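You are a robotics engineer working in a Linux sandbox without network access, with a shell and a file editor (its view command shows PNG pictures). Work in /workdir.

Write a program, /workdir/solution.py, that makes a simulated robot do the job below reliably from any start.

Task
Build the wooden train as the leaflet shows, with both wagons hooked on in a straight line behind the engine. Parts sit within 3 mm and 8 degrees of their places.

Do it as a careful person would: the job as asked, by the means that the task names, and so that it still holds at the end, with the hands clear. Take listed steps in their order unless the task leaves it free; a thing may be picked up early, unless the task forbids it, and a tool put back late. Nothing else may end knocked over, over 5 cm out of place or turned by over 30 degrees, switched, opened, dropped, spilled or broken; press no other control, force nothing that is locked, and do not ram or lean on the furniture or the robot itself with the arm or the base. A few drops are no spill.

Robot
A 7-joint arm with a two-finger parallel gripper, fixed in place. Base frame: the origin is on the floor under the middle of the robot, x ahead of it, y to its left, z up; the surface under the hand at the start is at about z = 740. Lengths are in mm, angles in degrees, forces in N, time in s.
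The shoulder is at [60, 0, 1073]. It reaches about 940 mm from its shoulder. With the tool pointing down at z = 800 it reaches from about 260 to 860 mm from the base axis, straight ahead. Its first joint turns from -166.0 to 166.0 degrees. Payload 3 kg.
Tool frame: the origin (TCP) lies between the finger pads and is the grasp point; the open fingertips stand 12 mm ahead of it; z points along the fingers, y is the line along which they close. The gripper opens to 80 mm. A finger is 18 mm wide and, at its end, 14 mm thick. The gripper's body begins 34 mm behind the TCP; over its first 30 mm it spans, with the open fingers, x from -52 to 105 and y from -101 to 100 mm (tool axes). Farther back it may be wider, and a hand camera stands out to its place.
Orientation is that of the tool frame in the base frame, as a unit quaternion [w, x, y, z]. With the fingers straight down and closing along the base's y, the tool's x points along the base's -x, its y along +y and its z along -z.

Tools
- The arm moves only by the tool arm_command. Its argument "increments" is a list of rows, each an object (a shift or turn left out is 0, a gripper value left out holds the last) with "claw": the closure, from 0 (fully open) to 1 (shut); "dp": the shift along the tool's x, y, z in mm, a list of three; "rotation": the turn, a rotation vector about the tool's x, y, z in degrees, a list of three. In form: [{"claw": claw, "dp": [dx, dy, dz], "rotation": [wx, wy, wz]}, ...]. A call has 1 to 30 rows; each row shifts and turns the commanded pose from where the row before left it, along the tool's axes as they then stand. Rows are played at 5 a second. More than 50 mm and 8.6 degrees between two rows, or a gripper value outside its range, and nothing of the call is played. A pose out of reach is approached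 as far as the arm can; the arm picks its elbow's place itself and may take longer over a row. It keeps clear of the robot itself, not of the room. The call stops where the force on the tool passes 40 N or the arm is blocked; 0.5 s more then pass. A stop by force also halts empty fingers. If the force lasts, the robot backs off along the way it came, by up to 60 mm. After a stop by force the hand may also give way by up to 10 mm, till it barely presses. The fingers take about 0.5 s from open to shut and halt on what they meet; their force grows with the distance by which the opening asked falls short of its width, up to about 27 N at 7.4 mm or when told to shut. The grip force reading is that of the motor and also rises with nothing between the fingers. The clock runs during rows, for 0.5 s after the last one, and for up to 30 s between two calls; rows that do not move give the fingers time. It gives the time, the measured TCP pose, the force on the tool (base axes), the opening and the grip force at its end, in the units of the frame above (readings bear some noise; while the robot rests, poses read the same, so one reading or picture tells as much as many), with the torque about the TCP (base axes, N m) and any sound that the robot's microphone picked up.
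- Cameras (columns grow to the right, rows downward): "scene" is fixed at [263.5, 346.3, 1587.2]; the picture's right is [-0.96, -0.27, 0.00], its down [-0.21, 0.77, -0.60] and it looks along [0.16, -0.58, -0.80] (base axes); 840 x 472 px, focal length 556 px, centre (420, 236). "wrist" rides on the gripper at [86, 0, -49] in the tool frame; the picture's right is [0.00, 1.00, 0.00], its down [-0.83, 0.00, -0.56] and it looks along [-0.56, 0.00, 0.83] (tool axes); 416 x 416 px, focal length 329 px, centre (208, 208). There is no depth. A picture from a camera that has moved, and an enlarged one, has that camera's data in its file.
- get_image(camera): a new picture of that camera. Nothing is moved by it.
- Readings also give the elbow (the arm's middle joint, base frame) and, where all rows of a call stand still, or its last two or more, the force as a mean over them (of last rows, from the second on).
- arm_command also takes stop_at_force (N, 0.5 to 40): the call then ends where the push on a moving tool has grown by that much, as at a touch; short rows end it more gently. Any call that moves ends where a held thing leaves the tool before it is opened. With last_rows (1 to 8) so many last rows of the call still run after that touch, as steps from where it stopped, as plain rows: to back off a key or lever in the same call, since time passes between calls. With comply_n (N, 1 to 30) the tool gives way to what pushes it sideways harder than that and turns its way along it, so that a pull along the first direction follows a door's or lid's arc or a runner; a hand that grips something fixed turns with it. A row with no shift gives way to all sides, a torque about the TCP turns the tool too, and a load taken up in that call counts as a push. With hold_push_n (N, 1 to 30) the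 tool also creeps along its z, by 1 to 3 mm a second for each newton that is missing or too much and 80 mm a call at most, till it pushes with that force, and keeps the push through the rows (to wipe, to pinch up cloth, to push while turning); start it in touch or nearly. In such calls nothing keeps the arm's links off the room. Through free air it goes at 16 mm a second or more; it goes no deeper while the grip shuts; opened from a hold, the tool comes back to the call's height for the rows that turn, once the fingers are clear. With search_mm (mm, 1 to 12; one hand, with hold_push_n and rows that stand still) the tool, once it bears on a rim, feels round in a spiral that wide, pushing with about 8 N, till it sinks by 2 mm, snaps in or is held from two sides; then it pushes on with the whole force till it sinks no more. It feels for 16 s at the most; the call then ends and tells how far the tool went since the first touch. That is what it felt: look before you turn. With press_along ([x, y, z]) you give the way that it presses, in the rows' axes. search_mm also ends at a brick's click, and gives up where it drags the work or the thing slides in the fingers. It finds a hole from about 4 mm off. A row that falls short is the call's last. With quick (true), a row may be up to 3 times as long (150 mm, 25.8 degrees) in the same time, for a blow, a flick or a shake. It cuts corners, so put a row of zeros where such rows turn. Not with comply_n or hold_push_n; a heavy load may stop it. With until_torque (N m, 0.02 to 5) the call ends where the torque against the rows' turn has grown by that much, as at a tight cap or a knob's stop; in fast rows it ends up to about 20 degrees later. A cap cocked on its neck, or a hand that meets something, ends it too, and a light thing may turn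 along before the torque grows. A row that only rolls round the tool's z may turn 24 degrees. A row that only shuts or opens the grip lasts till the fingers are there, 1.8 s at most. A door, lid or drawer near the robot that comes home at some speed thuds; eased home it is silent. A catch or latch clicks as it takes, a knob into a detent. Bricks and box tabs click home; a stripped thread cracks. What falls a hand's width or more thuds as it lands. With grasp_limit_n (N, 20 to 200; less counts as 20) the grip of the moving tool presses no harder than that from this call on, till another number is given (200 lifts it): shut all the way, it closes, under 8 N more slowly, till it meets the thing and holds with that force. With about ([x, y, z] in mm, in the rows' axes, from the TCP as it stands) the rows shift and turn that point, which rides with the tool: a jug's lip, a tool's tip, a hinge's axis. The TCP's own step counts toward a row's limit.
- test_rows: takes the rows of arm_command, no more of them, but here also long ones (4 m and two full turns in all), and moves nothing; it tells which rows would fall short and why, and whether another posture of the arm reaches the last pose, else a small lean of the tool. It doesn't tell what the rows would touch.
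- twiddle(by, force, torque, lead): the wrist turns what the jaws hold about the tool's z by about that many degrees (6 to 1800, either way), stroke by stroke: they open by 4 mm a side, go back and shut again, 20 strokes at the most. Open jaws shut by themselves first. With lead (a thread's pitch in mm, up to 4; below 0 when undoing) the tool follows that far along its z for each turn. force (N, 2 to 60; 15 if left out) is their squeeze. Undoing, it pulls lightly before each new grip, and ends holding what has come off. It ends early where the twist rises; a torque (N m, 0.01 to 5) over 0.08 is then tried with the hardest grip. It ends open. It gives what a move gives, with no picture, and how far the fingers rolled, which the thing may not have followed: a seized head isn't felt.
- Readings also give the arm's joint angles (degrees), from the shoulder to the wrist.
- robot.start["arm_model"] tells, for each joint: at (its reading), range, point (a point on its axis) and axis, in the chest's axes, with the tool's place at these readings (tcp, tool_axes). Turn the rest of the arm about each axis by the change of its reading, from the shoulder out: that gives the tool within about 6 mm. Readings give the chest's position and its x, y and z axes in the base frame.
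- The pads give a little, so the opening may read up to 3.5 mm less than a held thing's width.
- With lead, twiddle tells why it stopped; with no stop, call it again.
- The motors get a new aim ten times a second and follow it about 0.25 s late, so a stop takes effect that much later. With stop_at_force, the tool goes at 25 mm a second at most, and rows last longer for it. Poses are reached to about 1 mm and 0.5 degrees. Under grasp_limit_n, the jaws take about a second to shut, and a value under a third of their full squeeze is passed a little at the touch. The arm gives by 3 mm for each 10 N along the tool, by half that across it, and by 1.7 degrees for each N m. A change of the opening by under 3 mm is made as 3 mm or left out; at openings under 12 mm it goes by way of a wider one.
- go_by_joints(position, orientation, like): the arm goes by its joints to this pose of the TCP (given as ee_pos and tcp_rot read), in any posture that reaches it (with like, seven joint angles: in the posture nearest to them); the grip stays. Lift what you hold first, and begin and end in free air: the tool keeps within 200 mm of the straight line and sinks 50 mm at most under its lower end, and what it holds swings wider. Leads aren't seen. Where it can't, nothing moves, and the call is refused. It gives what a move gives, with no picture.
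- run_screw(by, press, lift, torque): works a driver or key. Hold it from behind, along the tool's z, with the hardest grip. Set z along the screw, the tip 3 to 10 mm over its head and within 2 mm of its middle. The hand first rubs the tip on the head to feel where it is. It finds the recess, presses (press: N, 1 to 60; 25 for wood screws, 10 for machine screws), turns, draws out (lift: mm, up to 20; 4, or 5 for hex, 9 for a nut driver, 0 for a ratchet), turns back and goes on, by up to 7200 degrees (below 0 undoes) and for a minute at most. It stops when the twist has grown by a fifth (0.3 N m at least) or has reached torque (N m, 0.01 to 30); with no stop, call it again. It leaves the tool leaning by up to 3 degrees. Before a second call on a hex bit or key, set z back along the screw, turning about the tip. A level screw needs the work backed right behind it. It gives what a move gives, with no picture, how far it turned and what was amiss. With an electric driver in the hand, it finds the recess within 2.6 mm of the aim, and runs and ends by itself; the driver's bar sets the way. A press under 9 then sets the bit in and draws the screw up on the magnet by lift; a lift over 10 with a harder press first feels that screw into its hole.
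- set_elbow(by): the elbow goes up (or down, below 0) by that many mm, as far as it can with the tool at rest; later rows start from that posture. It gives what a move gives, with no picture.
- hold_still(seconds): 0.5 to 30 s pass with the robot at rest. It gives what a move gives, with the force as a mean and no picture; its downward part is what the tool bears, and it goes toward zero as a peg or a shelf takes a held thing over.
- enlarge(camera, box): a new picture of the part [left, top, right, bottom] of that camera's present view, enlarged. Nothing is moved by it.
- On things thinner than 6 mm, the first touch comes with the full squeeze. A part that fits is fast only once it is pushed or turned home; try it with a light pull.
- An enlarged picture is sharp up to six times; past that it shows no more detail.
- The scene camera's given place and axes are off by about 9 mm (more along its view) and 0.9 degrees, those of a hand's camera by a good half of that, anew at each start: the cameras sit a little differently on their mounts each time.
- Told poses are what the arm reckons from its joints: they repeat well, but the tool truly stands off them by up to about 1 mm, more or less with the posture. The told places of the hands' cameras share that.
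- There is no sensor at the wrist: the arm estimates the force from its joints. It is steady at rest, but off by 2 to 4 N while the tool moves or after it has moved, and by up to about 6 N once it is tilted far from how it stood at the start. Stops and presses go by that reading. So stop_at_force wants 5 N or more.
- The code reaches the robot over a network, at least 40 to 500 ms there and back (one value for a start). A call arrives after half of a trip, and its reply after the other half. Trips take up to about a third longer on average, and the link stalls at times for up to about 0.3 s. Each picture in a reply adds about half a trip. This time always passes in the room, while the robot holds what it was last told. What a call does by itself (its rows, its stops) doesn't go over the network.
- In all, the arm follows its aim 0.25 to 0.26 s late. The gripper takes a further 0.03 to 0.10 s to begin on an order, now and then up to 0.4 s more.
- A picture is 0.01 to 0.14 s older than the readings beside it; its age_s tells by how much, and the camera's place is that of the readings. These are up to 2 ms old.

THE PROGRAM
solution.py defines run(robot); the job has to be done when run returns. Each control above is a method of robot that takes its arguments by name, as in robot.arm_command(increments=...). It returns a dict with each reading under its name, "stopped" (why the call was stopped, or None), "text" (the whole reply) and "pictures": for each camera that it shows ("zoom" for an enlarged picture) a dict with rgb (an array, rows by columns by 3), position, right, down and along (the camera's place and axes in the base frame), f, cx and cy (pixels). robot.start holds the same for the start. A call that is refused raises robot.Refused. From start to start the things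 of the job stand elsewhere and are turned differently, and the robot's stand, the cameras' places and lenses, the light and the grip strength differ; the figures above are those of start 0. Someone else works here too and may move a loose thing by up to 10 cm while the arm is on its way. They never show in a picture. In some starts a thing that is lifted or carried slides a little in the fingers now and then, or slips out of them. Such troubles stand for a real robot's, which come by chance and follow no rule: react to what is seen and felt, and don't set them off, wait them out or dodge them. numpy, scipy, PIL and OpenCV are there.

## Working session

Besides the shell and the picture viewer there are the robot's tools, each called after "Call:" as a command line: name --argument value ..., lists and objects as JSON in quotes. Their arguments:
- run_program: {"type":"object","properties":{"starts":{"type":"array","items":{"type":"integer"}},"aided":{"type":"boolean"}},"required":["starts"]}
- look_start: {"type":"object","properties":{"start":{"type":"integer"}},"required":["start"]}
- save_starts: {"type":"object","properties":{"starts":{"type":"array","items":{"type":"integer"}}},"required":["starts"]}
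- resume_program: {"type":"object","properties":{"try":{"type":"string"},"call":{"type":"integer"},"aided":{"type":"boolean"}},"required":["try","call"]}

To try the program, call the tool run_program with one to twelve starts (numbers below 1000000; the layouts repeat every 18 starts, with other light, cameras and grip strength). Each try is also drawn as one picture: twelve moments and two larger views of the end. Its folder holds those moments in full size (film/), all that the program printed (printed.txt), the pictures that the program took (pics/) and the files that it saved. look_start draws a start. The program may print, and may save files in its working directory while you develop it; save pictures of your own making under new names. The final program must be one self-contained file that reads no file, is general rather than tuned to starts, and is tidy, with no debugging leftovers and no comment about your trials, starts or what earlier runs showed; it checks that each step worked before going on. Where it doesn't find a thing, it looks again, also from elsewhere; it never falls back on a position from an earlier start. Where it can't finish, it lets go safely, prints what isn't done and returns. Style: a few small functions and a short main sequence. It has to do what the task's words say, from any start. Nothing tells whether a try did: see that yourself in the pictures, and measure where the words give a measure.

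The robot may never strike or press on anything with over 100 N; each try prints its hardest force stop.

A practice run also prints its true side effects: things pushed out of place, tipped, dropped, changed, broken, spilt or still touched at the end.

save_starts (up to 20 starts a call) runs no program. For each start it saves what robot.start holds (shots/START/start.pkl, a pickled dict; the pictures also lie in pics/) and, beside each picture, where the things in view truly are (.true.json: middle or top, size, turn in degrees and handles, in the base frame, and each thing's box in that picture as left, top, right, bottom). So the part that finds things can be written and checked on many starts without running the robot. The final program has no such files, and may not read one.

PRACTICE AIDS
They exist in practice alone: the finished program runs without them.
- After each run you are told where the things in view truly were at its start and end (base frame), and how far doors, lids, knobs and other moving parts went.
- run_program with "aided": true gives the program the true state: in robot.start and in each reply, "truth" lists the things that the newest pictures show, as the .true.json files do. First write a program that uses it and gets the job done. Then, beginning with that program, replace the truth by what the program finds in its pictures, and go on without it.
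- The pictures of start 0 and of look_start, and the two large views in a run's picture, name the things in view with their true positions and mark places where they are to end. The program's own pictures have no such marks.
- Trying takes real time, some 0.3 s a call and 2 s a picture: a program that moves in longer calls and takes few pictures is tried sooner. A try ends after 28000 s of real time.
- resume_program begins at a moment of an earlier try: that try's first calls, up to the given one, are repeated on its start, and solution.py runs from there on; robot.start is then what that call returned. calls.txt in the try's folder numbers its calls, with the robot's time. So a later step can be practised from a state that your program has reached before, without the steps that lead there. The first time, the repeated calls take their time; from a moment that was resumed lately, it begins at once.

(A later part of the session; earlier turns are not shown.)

Call:
run_program --starts '[9,1,16,8]' --aided true

```text
start 9: the program ran to its end; ended at 700 s after 352 calls; force stops 1, the hardest at 40 N; side effects: ft dome is still touched; picture: runs/056_start9/film.png
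truly, at the start (base frame, mm): toy engine middle [665.0, -37.0, 787.0], turned -112.0 degrees; red boiler block middle [449.0, 18.0, 760.0], turned -151.0 degrees; black chimney middle [830.0, -59.0, 762.0], turned -171.0 degrees; yellow steam dome middle [610.0, 115.0, 757.0], turned -82.0 degrees; yellow cab block middle [790.0, -115.0, 762.0], turned -77.0 degrees; black cab roof middle [519.0, -88.0, 748.0], turned -85.0 degrees; goods wagon middle [685.0, -471.0, 788.0], turned -92.0 degrees; orange long block middle [478.0, -389.0, 751.0], turned -2.0 degrees; white round block middle [675.0, -193.0, 751.0], turned 177.0 degrees; teal long block middle [784.0, 23.0, 751.0], turned 150.0 degrees; yellow round block middle [515.0, -487.0, 751.0], turned 140.0 degrees; green plank middle [508.0, 123.0, 746.0], turned 19.0 degrees; milk wagon middle [601.0, -513.0, 767.0], turned -96.0 degrees; toy milk churn middle [774.0, -172.0, 763.0], turned -71.0 degrees; toy milk churn middle [442.0, -180.0, 763.0], turned -147.0 degrees; toy milk churn middle [425.0, -481.0, 763.0], turned 5.0 degrees
truly, at the end (base frame, mm): toy engine middle [666.0, -35.0, 787.0], turned -112.0 degrees; red boiler block middle [679.0, -4.0, 790.0], turned -112.0 degrees; black chimney middle [830.0, -59.0, 762.0], turned -171.0 degrees; yellow steam dome middle [522.0, -58.0, 757.0], turned -52.0 degrees; yellow cab block middle [659.0, -56.0, 792.0], turned -112.0 degrees; black cab roof middle [658.0, -57.0, 821.0], turned -112.0 degrees; goods wagon middle [685.0, -471.0, 788.0], turned -92.0 degrees; orange long block middle [478.0, -389.0, 751.0], turned -2.0 degrees; white round block middle [675.0, -193.0, 751.0], turned 177.0 degrees; teal long block middle [784.0, 23.0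, 751.0], turned 150.0 degrees; yellow round block middle [515.0, -487.0, 751.0], turned 140.0 degrees; milk wagon middle [601.0, -513.0, 767.0], turned -96.0 degrees; toy milk churn middle [774.0, -172.0, 763.0], turned -71.0 degrees; toy milk churn middle [442.0, -180.0, 763.0], turned -147.0 degrees; toy milk churn middle [425.0, -481.0, 763.0], turned 5.0 degrees; orange tail lamp middle [811.0, -341.0, 757.0], turned 120.0 degrees
dome {'cage29': '0+0/0', 'cage30.5': '0+0/0'}
done 3 real 552 cpu 70 ['3:the fingers missed the dome', '3:the fingers missed the dome', '3:the fingers missed the dome', '3:the fingers missed the dome', '3:the fingers missed the dome', '3:the fingers missed the dome']

start 1: the program ran to its end; ended at 635 s after 370 calls; force stops 0; side effects: none; picture: runs/056_start1/film.png
truly, at the start (base frame, mm): toy engine middle [564.0, -131.0, 787.0], turned -80.0 degrees; red boiler block middle [586.0, 196.0, 760.0], turned -171.0 degrees; black chimney middle [445.0, -56.0, 762.0], turned 53.0 degrees; yellow steam dome middle [596.0, -280.0, 757.0], turned 13.0 degrees; yellow cab block middle [678.0, -184.0, 762.0], turned 176.0 degrees; black cab roof middle [396.0, 166.0, 748.0], turned 176.0 degrees; goods wagon middle [677.0, -534.0, 788.0], turned -110.0 degrees; orange long block middle [669.0, -24.0, 751.0], turned -9.0 degrees; white round block middle [415.0, -293.0, 751.0], turned -163.0 degrees; teal long block middle [391.0, 15.0, 751.0], turned -89.0 degrees; yellow round block middle [387.0, -413.0, 751.0], turned 122.0 degrees; green plank middle [348.0, -139.0, 746.0], turned -106.0 degrees; milk wagon middle [453.0, -585.0, 767.0], turned -59.0 degrees; toy milk churn middle [512.0, -421.0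, 763.0], turned -13.0 degrees; toy milk churn middle [347.0, -288.0, 763.0], turned 157.0 degrees; toy milk churn middle [569.0, -458.0, 763.0], turned 34.0 degrees
truly, at the end (base frame, mm): toy engine middle [566.0, -135.0, 787.0], turned -83.0 degrees; red boiler block middle [562.0, -101.0, 790.0], turned 97.0 degrees; black chimney middle [382.0, -140.0, 750.0], turned 43.0 degrees; yellow steam dome middle [596.0, -280.0, 757.0], turned 13.0 degrees; yellow cab block middle [569.0, -157.0, 792.0], turned 97.0 degrees; black cab roof middle [569.0, -158.0, 821.0], turned 98.0 degrees; goods wagon middle [677.0, -534.0, 788.0], turned -110.0 degrees; orange long block middle [669.0, -24.0, 751.0], turned -9.0 degrees; white round block middle [415.0, -293.0, 751.0], turned -163.0 degrees; teal long block middle [391.0, 15.0, 751.0], turned -89.0 degrees; yellow round block middle [387.0, -413.0, 751.0], turned 122.0 degrees; green plank middle [348.0, -139.0, 746.0], turned -106.0 degrees; milk wagon middle [453.0, -585.0, 767.0], turned -59.0 degrees; toy milk churn middle [512.0, -421.0, 763.0], turned -13.0 degrees; toy milk churn middle [347.0, -288.0, 763.0], turned 157.0 degrees; toy milk churn middle [569.0, -458.0, 763.0], turned 34.0 degrees
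chimney {'across': '1+0/3', 'along': '0+1/7'}
done 3 real 543 cpu 80 ['3:not in', 'chimney gone', '3:no way to move the chimney', '3:no way to move the chimney', '3:no way to move the chimney', '3:no way to move the chimney', '3:no way to move the chimney', '3:no way to move the chimney']

start 16: the program ran to its end; ended at 682 s after 403 calls; force stops 1, the hardest at 45 N; side effects: none; picture: runs/056_start16/film.png
truly, at the start (base frame, mm): toy engine middle [460.0, 377.0, 787.0], turned -51.0 degrees; red boiler block middle [502.0, 555.0, 760.0], turned -113.0 degrees; black chimney middle [310.0, 233.0, 762.0], turned -79.0 degrees; yellow steam dome middle [565.0, 227.0, 757.0], turned 144.0 degrees; yellow cab block middle [571.0, 405.0, 762.0], turned 157.0 degrees; black cab roof middle [411.0, 223.0, 748.0], turned 54.0 degrees; goods wagon middle [877.0, 58.0, 788.0], turned -7.0 degrees; orange long block middle [341.0, 312.0, 751.0], turned -20.0 degrees; white round block middle [504.0, 195.0, 751.0], turned 34.0 degrees; teal long block middle [585.0, 144.0, 751.0], turned 87.0 degrees; yellow round block middle [728.0, 301.0, 751.0], turned -173.0 degrees; green plank middle [176.0, 455.0, 746.0], turned 48.0 degrees; milk wagon middle [699.0, -61.0, 767.0], turned -47.0 degrees; toy milk churn middle [685.0, 96.0, 763.0], turned 66.0 degrees; toy milk churn middle [758.0, 201.0, 763.0], turned -28.0 degrees; toy milk churn middle [645.0, -132.0, 763.0], turned -136.0 degrees
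truly, at the end (base frame, mm): toy engine middle [460.0, 376.0, 787.0], turned -51.0 degrees; red boiler block middle [439.0, 403.0, 790.0], turned -51.0 degrees; yellow steam dome middle [476.0, 88.0, 751.0], turned 94.0 degrees; yellow cab block middle [475.0, 359.0, 792.0], turned 129.0 degrees; black cab roof middle [475.0, 359.0, 821.0], turned 129.0 degrees; goods wagon middle [877.0, 58.0, 788.0], turned -7.0 degrees; teal long block middle [585.0, 144.0, 751.0], turned 87.0 degrees; yellow round block middle [728.0, 301.0, 751.0], turned -173.0 degrees; green plank middle [176.0, 455.0, 746.0], turned 48.0 degrees; milk wagon middle [699.0, -61.0, 767.0], turned -47.0 degrees; toy milk churn middle [685.0, 96.0, 763.0], turned 66.0 degrees; toy milk churn middle [758.0, 201.0, 763.0], turned -28.0 degrees; toy milk churn middle [645.0, -132.0, 763.0], turned -136.0 degrees; orange tail lamp middle [664.0, 230.0, 757.0], turned 2.0 degrees; milk wagon front wheel middle [675.0, -35.0, 757.0], turned to -0.0 degrees (shut 0.0, open 360.0); toy engine rear wheel middle [474.0, 359.0, 757.0], turned to 2.4 degrees (shut 0.0, open 360.0)
truly, parts that move: milk wagon front wheel turns from 0 (shut) to 360 (open) degrees: -0 at the start, -0 to -0 on the way, -0 at the end; toy engine rear wheel turns from 0 (shut) to 360 (open) degrees: 2.4 at the start, 2.4 to 2.4 on the way, 2.4 at the end
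dome {'cage29': '0+0/0', 'cage30.5': '0+0/0'}
done 3 real 562 cpu 79 ['3:the fingers missed the dome', '3:the fingers missed the dome', '3:the fingers missed the dome', '3:the fingers missed the dome', '3:the fingers missed the dome', '3:the fingers missed the dome']

start 8: the program ran to its end; ended at 713 s after 403 calls; force stops 0; side effects: none; picture: runs/056_start8/film.png
truly, at the start (base frame, mm): toy engine middle [510.0, -129.0, 787.0], turned -92.0 degrees; red boiler block middle [398.0, 8.0, 760.0], turned -143.0 degrees; black chimney middle [598.0, 173.0, 762.0], turned -175.0 degrees; yellow steam dome middle [477.0, 67.0, 757.0], turned 82.0 degrees; yellow cab block middle [639.0, -99.0, 762.0], turned 92.0 degrees; black cab roof middle [638.0, 47.0, 748.0], turned 84.0 degrees; goods wagon middle [515.0, -529.0, 788.0], turned -129.0 degrees; orange long block middle [564.0, -265.0, 751.0], turned -141.0 degrees; white round block middle [610.0, -175.0, 751.0], turned 113.0 degrees; teal long block middle [291.0, -218.0, 751.0], turned 32.0 degrees; yellow round block middle [513.0, -357.0, 751.0], turned 35.0 degrees; green plank middle [368.0, -107.0, 746.0], turned 135.0 degrees; milk wagon middle [356.0, -455.0, 767.0], turned -73.0 degrees; toy milk churn middle [394.0, -236.0, 763.0], turned -85.0 degrees; toy milk churn middle [268.0, -507.0, 763.0], turned 61.0 degrees; toy milk churn middle [643.0, -354.0, 763.0], turned 2.0 degrees
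truly, at the end (base frame, mm): toy engine middle [510.0, -126.0, 787.0], turned -91.0 degrees; red boiler block middle [511.0, -92.0, 790.0], turned 89.0 degrees; black chimney middle [465.0, -190.0, 750.0], turned 78.0 degrees; yellow cab block middle [510.0, -148.0, 792.0], turned -92.0 degrees; black cab roof middle [510.0, -149.0, 821.0], turned 88.0 degrees; goods wagon middle [515.0, -529.0, 788.0], turned -129.0 degrees; orange long block middle [564.0, -265.0, 751.0], turned -141.0 degrees; white round block middle [610.0, -175.0, 751.0], turned 113.0 degrees; teal long block middle [291.0, -218.0, 751.0], turned 32.0 degrees; yellow round block middle [513.0, -357.0, 751.0], turned 35.0 degrees; green plank middle [368.0, -107.0, 746.0], turned 135.0 degrees; milk wagon middle [356.0, -455.0, 767.0], turned -73.0 degrees; toy milk churn middle [354.0, -258.0, 753.0], turned -46.0 degrees; toy milk churn middle [268.0, -507.0, 763.0], turned 61.0 degrees; toy milk churn middle [643.0, -354.0, 763.0], turned 2.0 degrees; orange tail lamp middle [317.0, -318.0, 757.0], turned -134.0 degrees
chimney {'across': '1+0/6', 'along': '0+0/4'}
done 3 real 594 cpu 78 ['0:the boiler is not where it was', '3:not in', 'chimney gone', '3:no way to move the chimney', '3:no way to move the chimney', '3:no way to move the chimney', '3:no way to move the chimney', '3:no way to move the chimney']
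```

```bash
cd /workdir && cat src/*.py
```

```text
"""Builds the wooden train of the leaflet.

Every part is a small geometric model that is found by its colour and then fitted to the edges
in the wrist camera's pictures. Grasps are planned against those models, the part's seat in the
fingers and its place on the train are measured before each insertion, and each step is looked
at before the next begins. Lengths are in mm, angles in degrees, poses are 4x4 matrices.
"""
from collections import namedtuple
from functools import lru_cache
from itertools import chain, islice, product

import cv2
import numpy as np
from numpy.linalg import inv, norm
from scipy.optimize import least_squares
from scipy.spatial import ConvexHull, cKDTree
from scipy.spatial.transform import Rotation

TABLE = 740.0
SHOULDER = np.array([60.0, 0.0, 1073.0])
UP = np.array([0.0, 0.0, 1.0])


class Trouble(Exception):
    """A step that did not work out."""


# ---------------------------------------------------------------- poses

def pose(position=(0, 0, 0), turn=(0, 0, 0)):
    """A 4x4 pose from a position and a rotation vector in degrees."""
    T = np.eye(4)
    T[:3, :3] = Rotation.from_rotvec(turn, degrees=True).as_matrix()
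    T[:3, 3] = position
    return T


def shift(x=0.0, y=0.0, z=0.0):
    return pose((x, y, z))


def spin(x=0.0, y=0.0, z=0.0):
    return pose(turn=(x, y, z))


def raised(T, height):
    return shift(z=height) @ T


def apply(T, points):
    return np.asarray(points, float) @ T[:3, :3].T + T[:3, 3]


def twist(T):
    """Position and rotation vector of a pose, as six numbers."""
    return np.r_[T[:3, 3], Rotation.from_matrix(T[:3, :3]).as_rotvec(degrees=True)]


def heading(T):
    return np.degrees(np.arctan2(T[1, 0], T[0, 0]))


def levelled(T):
    """The nearest pose that stands upright on the table."""
    return pose((*T[:2, 3], TABLE), (0, 0, heading(T)))


def differ(a, b):
    """Distance and angle between two poses."""
    step = twist(inv(a) @ b)
    return norm(step[:3]), norm(step[3:])


def between(a, b):
    """The angle between two unit vectors."""
    return np.degrees(np.arccos(np.clip(a @ b, -1, 1)))


def wrap(angle):
    return (angle + 180.0) % 360.0 - 180.0


def unit(v):
    return v / np.maximum(norm(v, axis=-1, keepdims=True), 1e-9)


# ---------------------------------------------------------------- shapes

def circle(radius, x=0.0, y=0.0, z=0.0, n=24):
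    a = np.linspace(0, 2 * np.pi, n, endpoint=False)
    return np.c_[x + radius * np.cos(a), y + radius * np.sin(a), np.full(n, float(z))]


def lathe(profile, x=0.0, y=0.0, n=24):
    """Corners of a turned solid whose profile is a list of (radius, height)."""
    return np.vstack([circle(r, x, y, z, n) for r, z in profile])


def box(xs, ys, zs, bevel=0.0):
    corners = np.array(list(product(xs, ys, zs)), float)
    inward = np.sign(corners.mean(0) - corners) * bevel
    return np.vstack([corners + inward * (1 - axis) for axis in np.eye(3)])


class Shape:
    """A union of coloured convex solids, with the rims of its holes."""

    def __init__(self, solids, rims=()):
        self.colours = [colour for colour, _ in solids]
        self.rims = list(rims)
        hulls = [ConvexHull(corners) for _, corners in solids]
        self.corners = [hull.points[hull.vertices] for hull in hulls]
        self.planes = [np.unique(hull.equations.round(5), axis=0).astype(np.float32)
                       for hull in hulls]
        edges = [self._edges(hull) for hull in hulls] + [self._rim(rim) for rim in self.rims]
        self.edge, self.tangent, self.left, self.right = (np.vstack(e) for e in zip(*edges))
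        self.sharp = np.sum(self.left * self.right, 1) < 0.3
        self.sharp |= np.all(self.left == self.right, 1)
        self.skin = self._skin(hulls)
        self.centre = (self.skin.min(0) + self.skin.max(0)) / 2
        self.radius = norm(self.skin - self.centre, axis=1).max()

    @staticmethod
    def _edges(hull):
        """Points along the hull's edges, their directions and the two faces' normals."""
        normals, spacing, rows = hull.equations[:, :3], max(1.5, hull.area ** 0.5 / 100), []
        for i, j in product(range(len(normals)), range(3)):
            k = hull.neighbors[i, j]
            if k > i and normals[i] @ normals[k] < 0.9999:
                a, b = hull.points[np.delete(hull.simplices[i], j)]
                n = int(norm(b - a) / spacing) + 1
                rows += [(a + (b - a) * (s + 0.5) / n, b - a, normals[i], normals[k])
                         for s in range(n)]
        points, along, left, right = np.array(rows).transpose(1, 0, 2)
        return points, unit(along), left, right

    @staticmethod
    def _rim(rim):
        points, facing = rim
        normals = np.tile([0.0, 0.0, facing], (len(points), 1))
        return points, unit(np.roll(points, -1, 0) - np.roll(points, 1, 0)), normals, normals

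    @staticmethod
    def _skin(hulls):
        """An even scatter of points over the surface."""
        points, spacing = [], max(3.0, max(hull.area for hull in hulls) ** 0.5 / 50)
        for hull in hulls:
            for corners in hull.points[hull.simplices]:
                n = int(norm(corners - np.roll(corners, 1, 0), axis=1).max() / spacing) + 1
                i, j = np.triu_indices(n + 1)
                points.append(np.c_[i, j - i, n - j] @ corners / n)
        points = np.vstack(points)
        _, first = np.unique((points / spacing).round(), axis=0, return_index=True)
        return points[first]

    def joined(self, bodies):
        """This shape with other (shape, pose) bodies fixed to it."""
        bodies = [(self, np.eye(4))] + bodies
        return Shape([(colour, apply(T, corners)) for shape, T in bodies
                      for colour, corners in zip(shape.colours, shape.corners)],
                     [(apply(T, rim), facing) for shape, T in bodies for rim, facing in shape.rims])

    def hides(self, points, eye, margin=0.3):
        """Which points (shape's frame) are hidden from the eye by this shape?"""
        hidden = np.zeros(len(points), bool)
        rays = (points - eye).astype(np.float32)
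        for planes, corners in zip(self.planes, self.corners):
            middle = corners.mean(0)
            aside = norm(np.cross(unit(rays), middle - eye), axis=1)
            near = np.flatnonzero(aside < norm(corners - middle, axis=1).max() + abs(margin))
            height = (planes[:, :3] @ eye + planes[:, 3] + margin).astype(np.float32)
            slope = rays[near] @ planes[:, :3].T
            t = -height / np.where(slope == 0, np.float32(1e-9), slope)
            enter = np.where(slope < 0, t, 0).max(1)
            hidden[near] |= enter < np.where(slope >= 0, t, 1).min(1).clip(max=1)
        return hidden


def bounds(shape, T=np.eye(4)):
    """The box round a shape at the pose T."""
    corners = apply(T, np.vstack(shape.corners))
    return np.array([[corners.min(0), corners.max(0)]])


def landed(shape, T):
    """The pose T, raised or lowered till the shape's lowest corner is at height 0."""
    return raised(T, -bounds(shape, T)[0, 0, 2])


def peg(x, y, foot, top, radius=5.1):
    return 'wood', lathe([(radius, foot), (radius, top - 2.3), (radius - 1.8, top)], x, y, 16)


def chassis(colour, eye):
    """Solids and rims of a vehicle; x points to its rear, z = 0 is the table."""
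    solids, rims = [], []
    for x, side in product((-37, 37), (-1, 1)):
        for paint, profile in (('black', [(16.7, 27.2), (16.7, 35.0)]),
                               ('wood', [(5.0, 34.0), (5.0, 35.8)])):
            u, v, w = lathe(profile).T
            solids.append((paint, np.c_[u + x, side * w, v + 16.8]))
    solids += [('wood', box((56, 86.7), (-9.9, 9.9), (12, 18.5), 0.6)), peg(77, 0, 18.5, 36.5, 3.9)]
    if eye:
        solids.append(('wood', box((-87.8, -56), (-11, 11), (22, 29.2))))
        rims.append((circle(5.1, -77, 0, 29.2), 1))
    return solids + [(colour, box((-57.8, 57.8), (-26, 26), (12, 30), 2.2))], rims


def vehicle(colour, load, sockets=(), eye=True):
    solids, rims = chassis(colour, eye)
    return Shape(solids + load, rims + list(sockets))


def drilled(colour, corners, holes, top, radius=5.6):
    """One solid with upright through holes; top(y) is the height of its upper face."""
    rims = []
    for x, y in holes:
        upper = circle(radius, x, y)
        upper[:, 2] = top(upper[:, 1])
        rims += [(upper, 1), (circle(radius, x, y), -1)]
    return Shape([(colour, corners)], rims)


def block(colour, length, width, height, holes):
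    corners = box((-length / 2, length / 2), (-width / 2, width / 2), (0, height))
    return drilled(colour, corners, holes, lambda y: height)


def extrude(ys, zs, length):
    return np.vstack([np.c_[np.full(len(ys), x), ys, zs] for x in (-length / 2, length / 2)])


def boiler():
    a = np.radians(np.linspace(-145, 145, 27))
    return drilled('red', extrude(22 * np.sin(a), 18 + 22 * np.cos(a), 69.6), [(-17, 0), (17, 0)],
                   lambda y: 18 + np.sqrt(22 ** 2 - y ** 2), 5.4)


def roof():
    def top(y):
        return 14.9 - 4.9 * (y / 26.6) ** 2
    ys = np.linspace(-26.6, 26.6, 9)
    corners = extrude(np.r_[ys, -26.6, 26.6], np.r_[top(ys), 0, 0], 41.6)
    return drilled('black', corners, [(0, -12), (0, 12)], top, 5.7)


def ring(colour):
    corners = lathe([(15.6, 0), (17.1, 1.5), (17.1, 20.5), (15.6, 22)])
    return drilled(colour, corners, [(0, 0)], lambda y: 22, 5.5)


def turned(colour, *profiles, dowel=False):
    foot = [('wood', lathe([(3.8, 0), (5, 1.5), (5, 14)], n=16))] if dowel else []
    return Shape(foot + [(colour, lathe(profile)) for profile in profiles])


def leaflet():
    """The A3 sheet on its stand; x points from the middle of its foot to behind it."""
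    return Shape([('white', apply(spin(y=-60), box((0, 297), (-210, 210), (-2, 1))))])


class Kind:
    """What is known of a sort of part.

    turn:  the least turn about its upright axis that leaves it the same (0 if it is round).
    grips: (point, azimuths of the hand, width, cost) for each way to hold it upright.
    falls: (turn, heights on its axis at which to hold it) for each other way it can rest.
    lean:  how far it may lean when it is let go, and still settle upright.
    rocks: the leans to the side that it can have in its seat.
    """

    def __init__(self, colour, shape, turn, grips=(), falls=(), lean=14, rocks=(0,)):
        self.colour, self.shape, self.turn, self.grips = colour, shape, turn, grips
        self.falls, self.lean, self.rocks = falls, lean, rocks
        self.rests = [np.eye(4)] + [landed(shape, spin(*fall)) for fall, _ in falls]

    def rest(self, T):
        """The number of the rest that a pose is nearest to."""
        return int(np.argmax([rest[2, :3] @ T[2, :3] for rest in self.rests]))

    def grounded(self, T):
        """The nearest pose that rests on the table."""
        rest = self.rests[self.rest(T)]
        return levelled(T @ inv(rest)) @ rest


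ACROSS, ALONG, AROUND = (0, 180), (90, 270), tuple(range(0, 360, 15))
ON_SIDE, ON_END, OVER = (90, 0, 0), (0, 90, 0), (180, 0, 0)
TILTS = (0, 12, -12, 24, -24, 35, -35, 45, -45, 53)


def grips(azimuths, width, heights, x=0.0, cost=0.0):
    """Grips at several heights, the first one preferred."""
    return [((x, 0, z), azimuths, width, cost + 2 * i) for i, z in enumerate(heights)]


def catalogue():
    two, three = [(-18.5, 0), (18.5, 0)], [(-37, 0), (0, 0), (37, 0)]
    as_block = (180, grips(ACROSS, 40, (16, 20, 25)) + grips(ALONG, 72, (16,), cost=25),
                [(ON_SIDE, [11]), (ON_END, [11])])
    as_ring = 0, grips(AROUND, 34, (16, 20, 25)), [(ON_END, [11])]
    engine = vehicle('green', [peg(-36.5, 0, 30, 50.3), peg(-2.5, 0, 30, 50.3),
                               peg(37, -12, 30, 83.2), peg(37, 12, 30, 83.2)], eye=False)
    goods = vehicle('blue', [peg(x, y, 30, 85) for x, y in three])
    milk = vehicle('red', [('red', box((-55.8, 55.8), (-22, 22), (30, 41.8)))],
                   [(circle(13.7, x, y, 41.8, 40), 1) for x, y in three])
    churn = turned('white', [(11.2, 0), (13.1, 1.9), (13.1, 29.8), (7.7, 39)],
                   [(7.7, 39), (7.7, 42.8)], [(10.4, 42.8), (10.4, 46.3), (9.4, 47.3)])
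    chimney = turned('black', [(9, 14), (9, 34.2)],
                     [(9, 34.2), (11.9, 39), (11.9, 43), (11.3, 45.2)], dowel=True)
    dome = turned('yellow', [(11.1, 14), (11.1, 24.8), (8.4, 31.2), (4, 34)], dowel=True)
    return {
        'engine': Kind('green', engine, 360, grips(ACROSS, 34, (58, 68), x=37)),
        'goods wagon': Kind('blue', goods, 360, grips(AROUND, 10, (60, 68, 76))),
        'milk wagon': Kind('red', milk, 360, grips(ACROSS, 52, (24, 29))),
        'plank': Kind('green', block('green', 110, 40, 12, three), 180,
                      [((x, 0, 14), ACROSS, 40, abs(x) / 2) for x in (0, -25, 25)]),
        'boiler': Kind('red', boiler(), 180,
                       grips(ACROSS, 44, (23, 26)) + grips(ALONG, 70, (26,), cost=25),
                       [(ON_END, [18]), (OVER, [18])]),
        'orange block': Kind('orange', block('orange', 72, 40, 22, two), *as_block),
        'teal block': Kind('teal', block('teal', 72, 40, 22, two), *as_block),
        'spare plank': Kind('wood', block('wood', 100, 40, 16, [(-28, 0), (28, 0)]), 180),
        'cab': Kind('yellow', block('yellow', 35.6, 49.6, 44, [(0, -12), (0, 12)]), 180,
                    grips(ACROSS, 50, (28, 36)) + grips(ALONG, 36, (28, 36), cost=5),
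                    [(ON_SIDE, [22, 32]), (ON_END, [22, 32])]),
        'roof': Kind('black', roof(), 180,
                     grips(ALONG, 42, (14,)) + grips(ACROSS, 54, (14,), cost=3),
                     [(ON_END, [7]), (OVER, [2])]),
        'white ring': Kind('white', ring('white'), *as_ring),
        'yellow ring': Kind('yellow', ring('yellow'), *as_ring),
        'churn': Kind('white', churn, 0, grips(AROUND, 26, (27, 32)), [(ON_END, [20, 27])]),
        'chimney': Kind('black', chimney, 0, grips(AROUND, 24, (37,)),
                        [((0, 83.4, 0), [39]), (OVER, [24])], 3, (0, 7, -7)),
        'dome': Kind('yellow', dome, 0, grips(AROUND, 22, (26,)),
                     [(ON_END, [21, 25, 29])] + [((0, tilt, 0), [19]) for tilt in (113, 151, 180)],
                     6, (0, 7, -7)),
        'lamp': Kind('orange', turned('orange', [(9.5, 0), (9.5, 32.4), (7.9, 34)]), 0,
                     grips(AROUND, 19, (25, 30, 34)), [(ON_END, [20, 28])]),
    }


def hand_boxes(opening):
    """The hand as boxes (low corner, high corner) in the tool frame; the fingers come first."""
    boxes = []
    for side in (-1, 1):
        boxes.append([(-9, 9), side * (opening / 2 + np.array([0, 14])), (-12, 12)])
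        boxes.append([(-10.5, 10.5), side * (opening / 2 + np.array([6, 27])), (-34, -10)])
    boxes += [[(-22, 22), (-101, 101), (-58, -34)], [(-32, 32), (-104, 104), (-150, -58)],
              [(-53, -25), (-21, 21), (-90, -44)], [(70, 110), (-15, 15), (-80, -33)],
              [(25, 80), (-8, 8), (-105, -60)], [(-55, 55), (-55, 55), (-260, -105)]]
< truncated lines 353-1506 >
...w of the stands (roll, lean, distance) that are free."""
        views = []
        for roll, lean, distance in stands:
            T = self.viewpoint(point, distance, roll, lean)
            if len(views) < count and lowest(T, self.boxes()) > TABLE + 100 and self.fits(T, 25):
                self.travel(T)
                views.append(self.look())
        return views

    def locate(self, thing, views):
        """Measure where a thing is, near to where it was."""
        blockers = self.layout.bodies(thing)
        if thing.perched:
            score, T = presence(thing, thing.pose, views, blockers, (1, 1, 0.5, 1, 1, 1))
        else:
            score, T = standing(thing, views, blockers)
        if score is not None and score < 0.52:
            self.layout.lose(thing)
            raise Trouble(f'the {thing.name} is not where it was')
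        thing.pose = T

    def watch(self, view):
        """See that no loose thing has come to stand near the hand."""
        layout = self.layout
        colours = {thing.kind.colour for thing in layout.things if thing.loose}
        for place in strangers(view, colours, layout.bodies()):
            near = norm(place[:2] - view.tool[:2, 3]) < 170 and layout.outside(place[None, :2])[0] < 0
            if near and norm(cloud(layout.fixtures)[:, :2] - place[:2], axis=1).min() > 25:
                raise Trouble('something is in the way')

    def seats(self, carrier):
        """For each part of a vehicle: the part, its seat, and the bodies that may hide it."""
        bodies = self.layout.bodies(carrier) + [(carrier.kind.shape, carrier.pose)]
        return [(part, carrier.pose @ seat,
                 bodies + [(p.shape, carrier.pose @ s) for p, s in carrier.load if p is not part])
                for part, seat in carrier.load]

    def in_order(self, carrier, view):
        """Does the view leave no doubt about those parts of a vehicle that it shows?"""
        scores = [at_home(part, seat, [view], others) for part, seat, others in self.seats(carrier)]
        return all(score is None or score > 0.6 for score in scores)

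    def inspect(self, carrier):
        """Measure a vehicle from several sides, and see that its parts sit in their seats."""
        side = heading(carrier.pose) - polar(carrier.pose[:3, 3])[0] + 90
        rolls = sorted(((side + turn + 135) % 360 - 135 for turn in (0, 180, 50, 230, -50, 130)),
                       key=lambda roll: abs(np.sin(np.radians(roll - side))))
        views = self.look_at(apply(carrier.pose, (0, 0, 50)), 3,
                             [(roll, lean, 210) for lean in (0, 25) for roll in rolls])
        self.locate(carrier, views or [self.look()])
        self.layout.unchecked.remove(carrier)
        for part, seat, others in self.seats(carrier):
            T = whereabouts(part, seat, views, others)
            if T is not seat:
                self.layout.detach(part, carrier)
                if T is not None:
                    self.layout.found(part, T, perched=True)

    def sweep(self, span):
        """Pictures of the table from high up, in two arcs round the base."""
        side, pictures = (1 if polar(self.arm.aim[:3, 3])[0] < self.middle else -1), []
        for radius, lean, step, way in ((400, -30, 25, side), (620, -14, 15, -side)):
            for azimuth in np.linspace(-span, span, 1 + round(2 * span / step)):
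                T = hand_pose(self.middle + way * azimuth, radius, 1060, 0, lean)
                if self.arm.aim[2, 3] < 1000:
                    self.travel(T)
                else:
                    self.check(self.arm.jump(T))
                pictures.append((self.arm.picture(), self.arm.width))
        if self.tint is None:
            self.tint = commonest_tint([picture for picture, _ in pictures])
        return [self.view(*entry) for entry in pictures]

    def calibrate(self, engine, survey):
        """Look at the engine from all sides to learn where the camera truly sits on the hand."""
        fixtures, views, poses = self.layout.fixtures, [], []
        for stand in ((-80, 0, 200), (-20, 25, 260), (40, 0, 160), (100, -15, 220), (170, 15, 200),
                      (0, -10, 170), (70, 25, 200), (-60, 20, 170), (20, 15, 200), (130, 25, 240)):
            for view in self.look_at(apply(engine.pose, (0, 0, 40)), len(views) < 5, [stand]):
                rough = [T for T in guesses(engine, np.eye(4), view, open_pixels(view, fixtures))
                         if max(differ(T, engine.pose)) < 30]
                fits = [fit(engine.shape, T, [view], [], (5, 5, 3, 1, 1, 4), reaches=(7, 5, 4, 3, 2))
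                        for T in rough + [engine.pose]]
                T, support, _ = max(fits, key=lambda entry: entry[1])
                if support > 0.7:
                    views, poses = views + [view], poses + [T]
        if len(views) < 3:
            raise Trouble('the engine does not show from close by')
        T, correction, miss = reconcile(engine.shape, poses, views)
        if miss > 4:
            raise Trouble('the views of the engine disagree')
        engine.pose, self.correction = calibrate(engine.shape, T, correction, views, fixtures)
        for view in survey:
            view.pose = view.told @ self.correction
        return views

    def spot(self, thing, views, rests, hints=()):
        """Note where a missing thing is, if the views show it."""
        found = find(thing, views, self.layout.bodies(), rests, hints)
        if found and found[0][0] > 0.55:
            self.layout.found(thing, found[0][1])
        return thing not in self.layout.missing

    def close_up(self, thing, place):
        stands = [(roll, lean, 170 + thing.shape.radius + back)
                  for back, lean, roll in product((0, 100), (5, 25, -15), (0, 90, -80, 170))]
        return self.look_at(place, 3, stands) or [self.look()]

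    def search(self, thing, views):
        """Look from close by at the places where the views seem to show a missing thing."""
        rests = thing.kind.rests
        leads = [T for score, T in find(thing, views, self.layout.bodies(), rests) if score > 0.45]
        for _ in range(2):
            if leads:
                place = apply(leads[0], thing.shape.centre)
                if self.spot(thing, self.close_up(thing, place), rests, leads[:1]):
                    return
                leads = [T for T in leads if norm(apply(T, thing.shape.centre) - place) > 40]

    def search_aloft(self, thing, views):
        """Look for a missing round part on top of the other things."""
        blockers = self.layout.bodies()
        places = cloud([t.body for t in self.layout.things if not t.grasp]) + 11 * UP
        peak = colour_peak(thing.kind.colour, places, views, blockers)
        fits = askew(thing, places[norm(places - peak, axis=1) < 40], self.close_up(thing, peak), blockers)
        score, T = max(fits, key=lambda entry: entry[0], default=(0, None))
        if score > 0.6:
            self.layout.found(thing, T, perched=True)

    def survey(self, span):
        """Find the leaflet and the parts."""
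        self.layout = layout = Layout()
        views = self.sweep(span)
        layout.fixtures.append((leaflet(), find_leaflet(leaflet(), views)[0]))
        if not self.spot(layout.missing[0], views, [np.eye(4)]):
            raise Trouble('cannot find the engine')
        views += self.calibrate(layout.things[0], views)
        stand = find_leaflet(leaflet(), views)[0]
        layout.fixtures[-1] = leaflet(), stand
        for thing in list(layout.missing):
            self.spot(thing, views, [np.eye(4)])
        corners = apply(stand, [(0, -210, 0), (0, 210, 0)])
        layout.area = ConvexHull(np.vstack([cloud([t.body for t in layout.things]), corners])[:, :2])

    def review(self, point):
        """Look round a point, and then farther afield, till every part is accounted for."""
        layout, views = self.layout, []
        for span in (0, 45, 75):
            views += self.sweep(span) if span else self.look_at(point, 3, (
                (0, 15, 340), (70, 20, 340), (-70, 20, 340), (0, 0, 340), (140, 30, 340)))
            for thing in [t for t in layout.things if t is not self.held]:
                blockers = layout.bodies(thing)
                frees = [open_pixels(view, blockers) for view in views]
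                score, shown = likeness(thing.kind.colour, *thing.body, views, frees, blockers)
                if thing.perched or shown > 0.5 and score < 0.55:
                    layout.lose(thing)
            for thing in list(layout.missing):
                self.search(thing, views)
                if span and thing in layout.missing and thing.kind.turn == 0:
                    self.search_aloft(thing, views)
            if not any(thing.kind.grips for thing in layout.missing):
                return
        raise Trouble(f'cannot find: {", ".join(thing.name for thing in layout.missing)}')


# ---------------------------------------------------------------- the job

def approach(hand, mark, place, wary):
    """Bring the tool to place(), which follows the mark as it is measured in each new picture."""
    views = []
    for _ in range(4):
        views.append(hand.look())
        if mark and hand.sight(mark, hand.arm.tool) > 0.25:
            before = mark.pose
            hand.locate(mark, views[:1] + views[1:][-1:])
            if max(differ(before, mark.pose)) > 8:
                raise Trouble(f'the {mark.name} has moved')
        if wary and len(views) == 1:
            hand.watch(views[0])
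        distance, angle = differ(hand.arm.aim, place())
        if distance < 2 and angle < 1.5:
            break
        hand.close_in(place())
    return place()


def descend(arm, above, depth):
    """Go straight down from a pose close by, till a touch; returns the way that was left."""
    arm.follow([above] + line(above, raised(above, -depth), 4), stop_at_force=7)
    return arm.aim[2, 3] - above[2, 3] + depth


def pick(hand, move, wary):
    arm, thing, grasp = hand.arm, move.thing, move.grasp
    thing.pose = move.start
    over = bounds(*thing.body)[0, 1, 2] - (thing.pose @ grasp.tool)[2, 3] + 24

    def place():
        return raised(thing.pose @ grasp.tool, over)

    grasp.cost += 10
    arm.jaws(grasp.opening)
    hand.travel(raised(place(), 55))
    above = approach(hand, thing, place, wary)
    if descend(arm, above, over) > 2.5:
        raise Trouble(f'the fingers met something on their way down to the {thing.name}')
    out = unit(UP + (thing.kind.rest(thing.pose) == 0) * thing.pose[:3, 2])
    hand.take(thing, grasp)
    hand.check(arm.move(shift(*45 * out) @ arm.aim, 20, rest=1))
    hand.look()
    grasp.cost -= 10 * (not hand.unsure)


def lower(hand, mark, goal, entry, press, wary):
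    """Put the held thing down at goal(), from `entry` above it; True if it got there."""
    above = approach(hand, mark, lambda: raised(goal(), entry + 6) @ inv(hand.hold), wary)
    if mark and (hand.unsure or np.isinf(hand.held.grasp.bother(goal(), cloud(hand.layout.bodies()), LEEWAY))):
        raise Trouble(f'the {hand.held.name} has slid too far in the fingers')
    descend(hand.arm, above, entry + 6 + press)
    hand.look()
    return hand.held.pose[2, 3] - goal()[2, 3] < 2.5


def release(hand, rise):
    hand.let_go()
    hand.check(hand.arm.move(raised(hand.arm.aim, rise), 25, rest=1))


def park(hand, goal, wary):
    thing = hand.held
    hand.travel(raised(goal, 60) @ inv(hand.hold))
    if not (lower(hand, None, lambda: goal, 14, 3, wary) or hand.unsure):
        raise Trouble(f'the {thing.name} met something on its way down to the table')
    release(hand, 80)
    hand.locate(thing, [hand.look()])


def mount(hand, goal, wary):
    layout, thing, step = hand.layout, hand.held, hand.layout.todo[0]
    _, name, place, entry = STEPS[step]
    carrier = layout.named(name)[0]
    seat = inv(carrier.pose) @ goal
    press = 0.5 if thing.kind.turn < 360 and abs(place[0]) > 50 else 4
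    hand.travel(hand.vantage(carrier, raised(goal, entry + 6) @ inv(hand.hold)))
    for attempt in range(3):
        if lower(hand, carrier, lambda: carrier.pose @ seat, entry, press, wary and not attempt):
            break
        gap = hand.held.pose[2, 3] - goal[2, 3]
        hand.check(hand.arm.move(raised(hand.arm.aim, entry + 25 - gap), 10, rest=1))
    else:
        raise Trouble(f'the {thing.name} does not go into its seat')
    layout.attach(step, thing, carrier)
    release(hand, entry + 55)
    view = hand.look()
    hand.locate(thing if thing.kind.turn == 360 else carrier, [view])
    if not any(thing.kind.rocks) and hand.in_order(carrier, view):
        layout.unchecked.remove(carrier)


def advance(hand, wary):
    """Put the next part on the train, or move one that is in the way."""
    layout = hand.layout
    if hand.held:
        move, final = layout.parking(hand.held), False
        if not move.thing:
            raise Trouble(f'no place to put the {hand.held.name} down')
    else:
        move, final = layout.next_move()
        pick(hand, move, wary)
    (mount if final else park)(hand, move.goal, wary)
    if not layout.todo:
        layout.doubt(*[thing for thing in layout.things if thing.load])


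def recover(hand):
    """Get clear after a trouble, and see where things are now."""
    layout, place, held = hand.layout, np.r_[hand.arm.tool[:2, 3], TABLE], hand.held
    hand.rise(110)
    if hand.dropped:
        hand.let_go()
        seat = layout.seat(layout.todo[0])
        held.perched = (held.name == STEPS[layout.todo[0]][0] and held.kind.turn < 360
                        and norm(seat[:2, 3] - place[:2]) < 60)
        layout.lose(held)
    if not hand.held:
        hand.arm.jaws(80)
    hand.review(place)


def give_up(hand):
    """Put down what is held, and say what is not done."""
    for _ in range(3):
        try:
            if hand.held:
                recover(hand) if hand.dropped else advance(hand, False)
        except Trouble:
            hand.rise(110)
    print('Not done:', ', '.join(STEPS[step][0] for step in hand.layout.todo) or 'the last check')


def run(robot):
    hand, setbacks, troubled, wary = Hand(robot), 0, False, True
    for _ in range(200):
        layout = hand.layout
        try:
            if layout.area is None:
                hand.survey(45 + 15 * min(setbacks, 2))
            elif troubled or any(thing.kind.grips for thing in layout.missing):
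                recover(hand)
            elif layout.unchecked and not hand.held:
                hand.inspect(layout.unchecked[0])
            elif layout.todo:
                advance(hand, wary)
                wary = True
            else:
                break
            troubled = False
        except Trouble:
            setbacks, troubled, wary = setbacks + 1, True, False
            if setbacks > 12:
                break
    if troubled or hand.layout.todo:
        give_up(hand)
    hand.rise(150)
```

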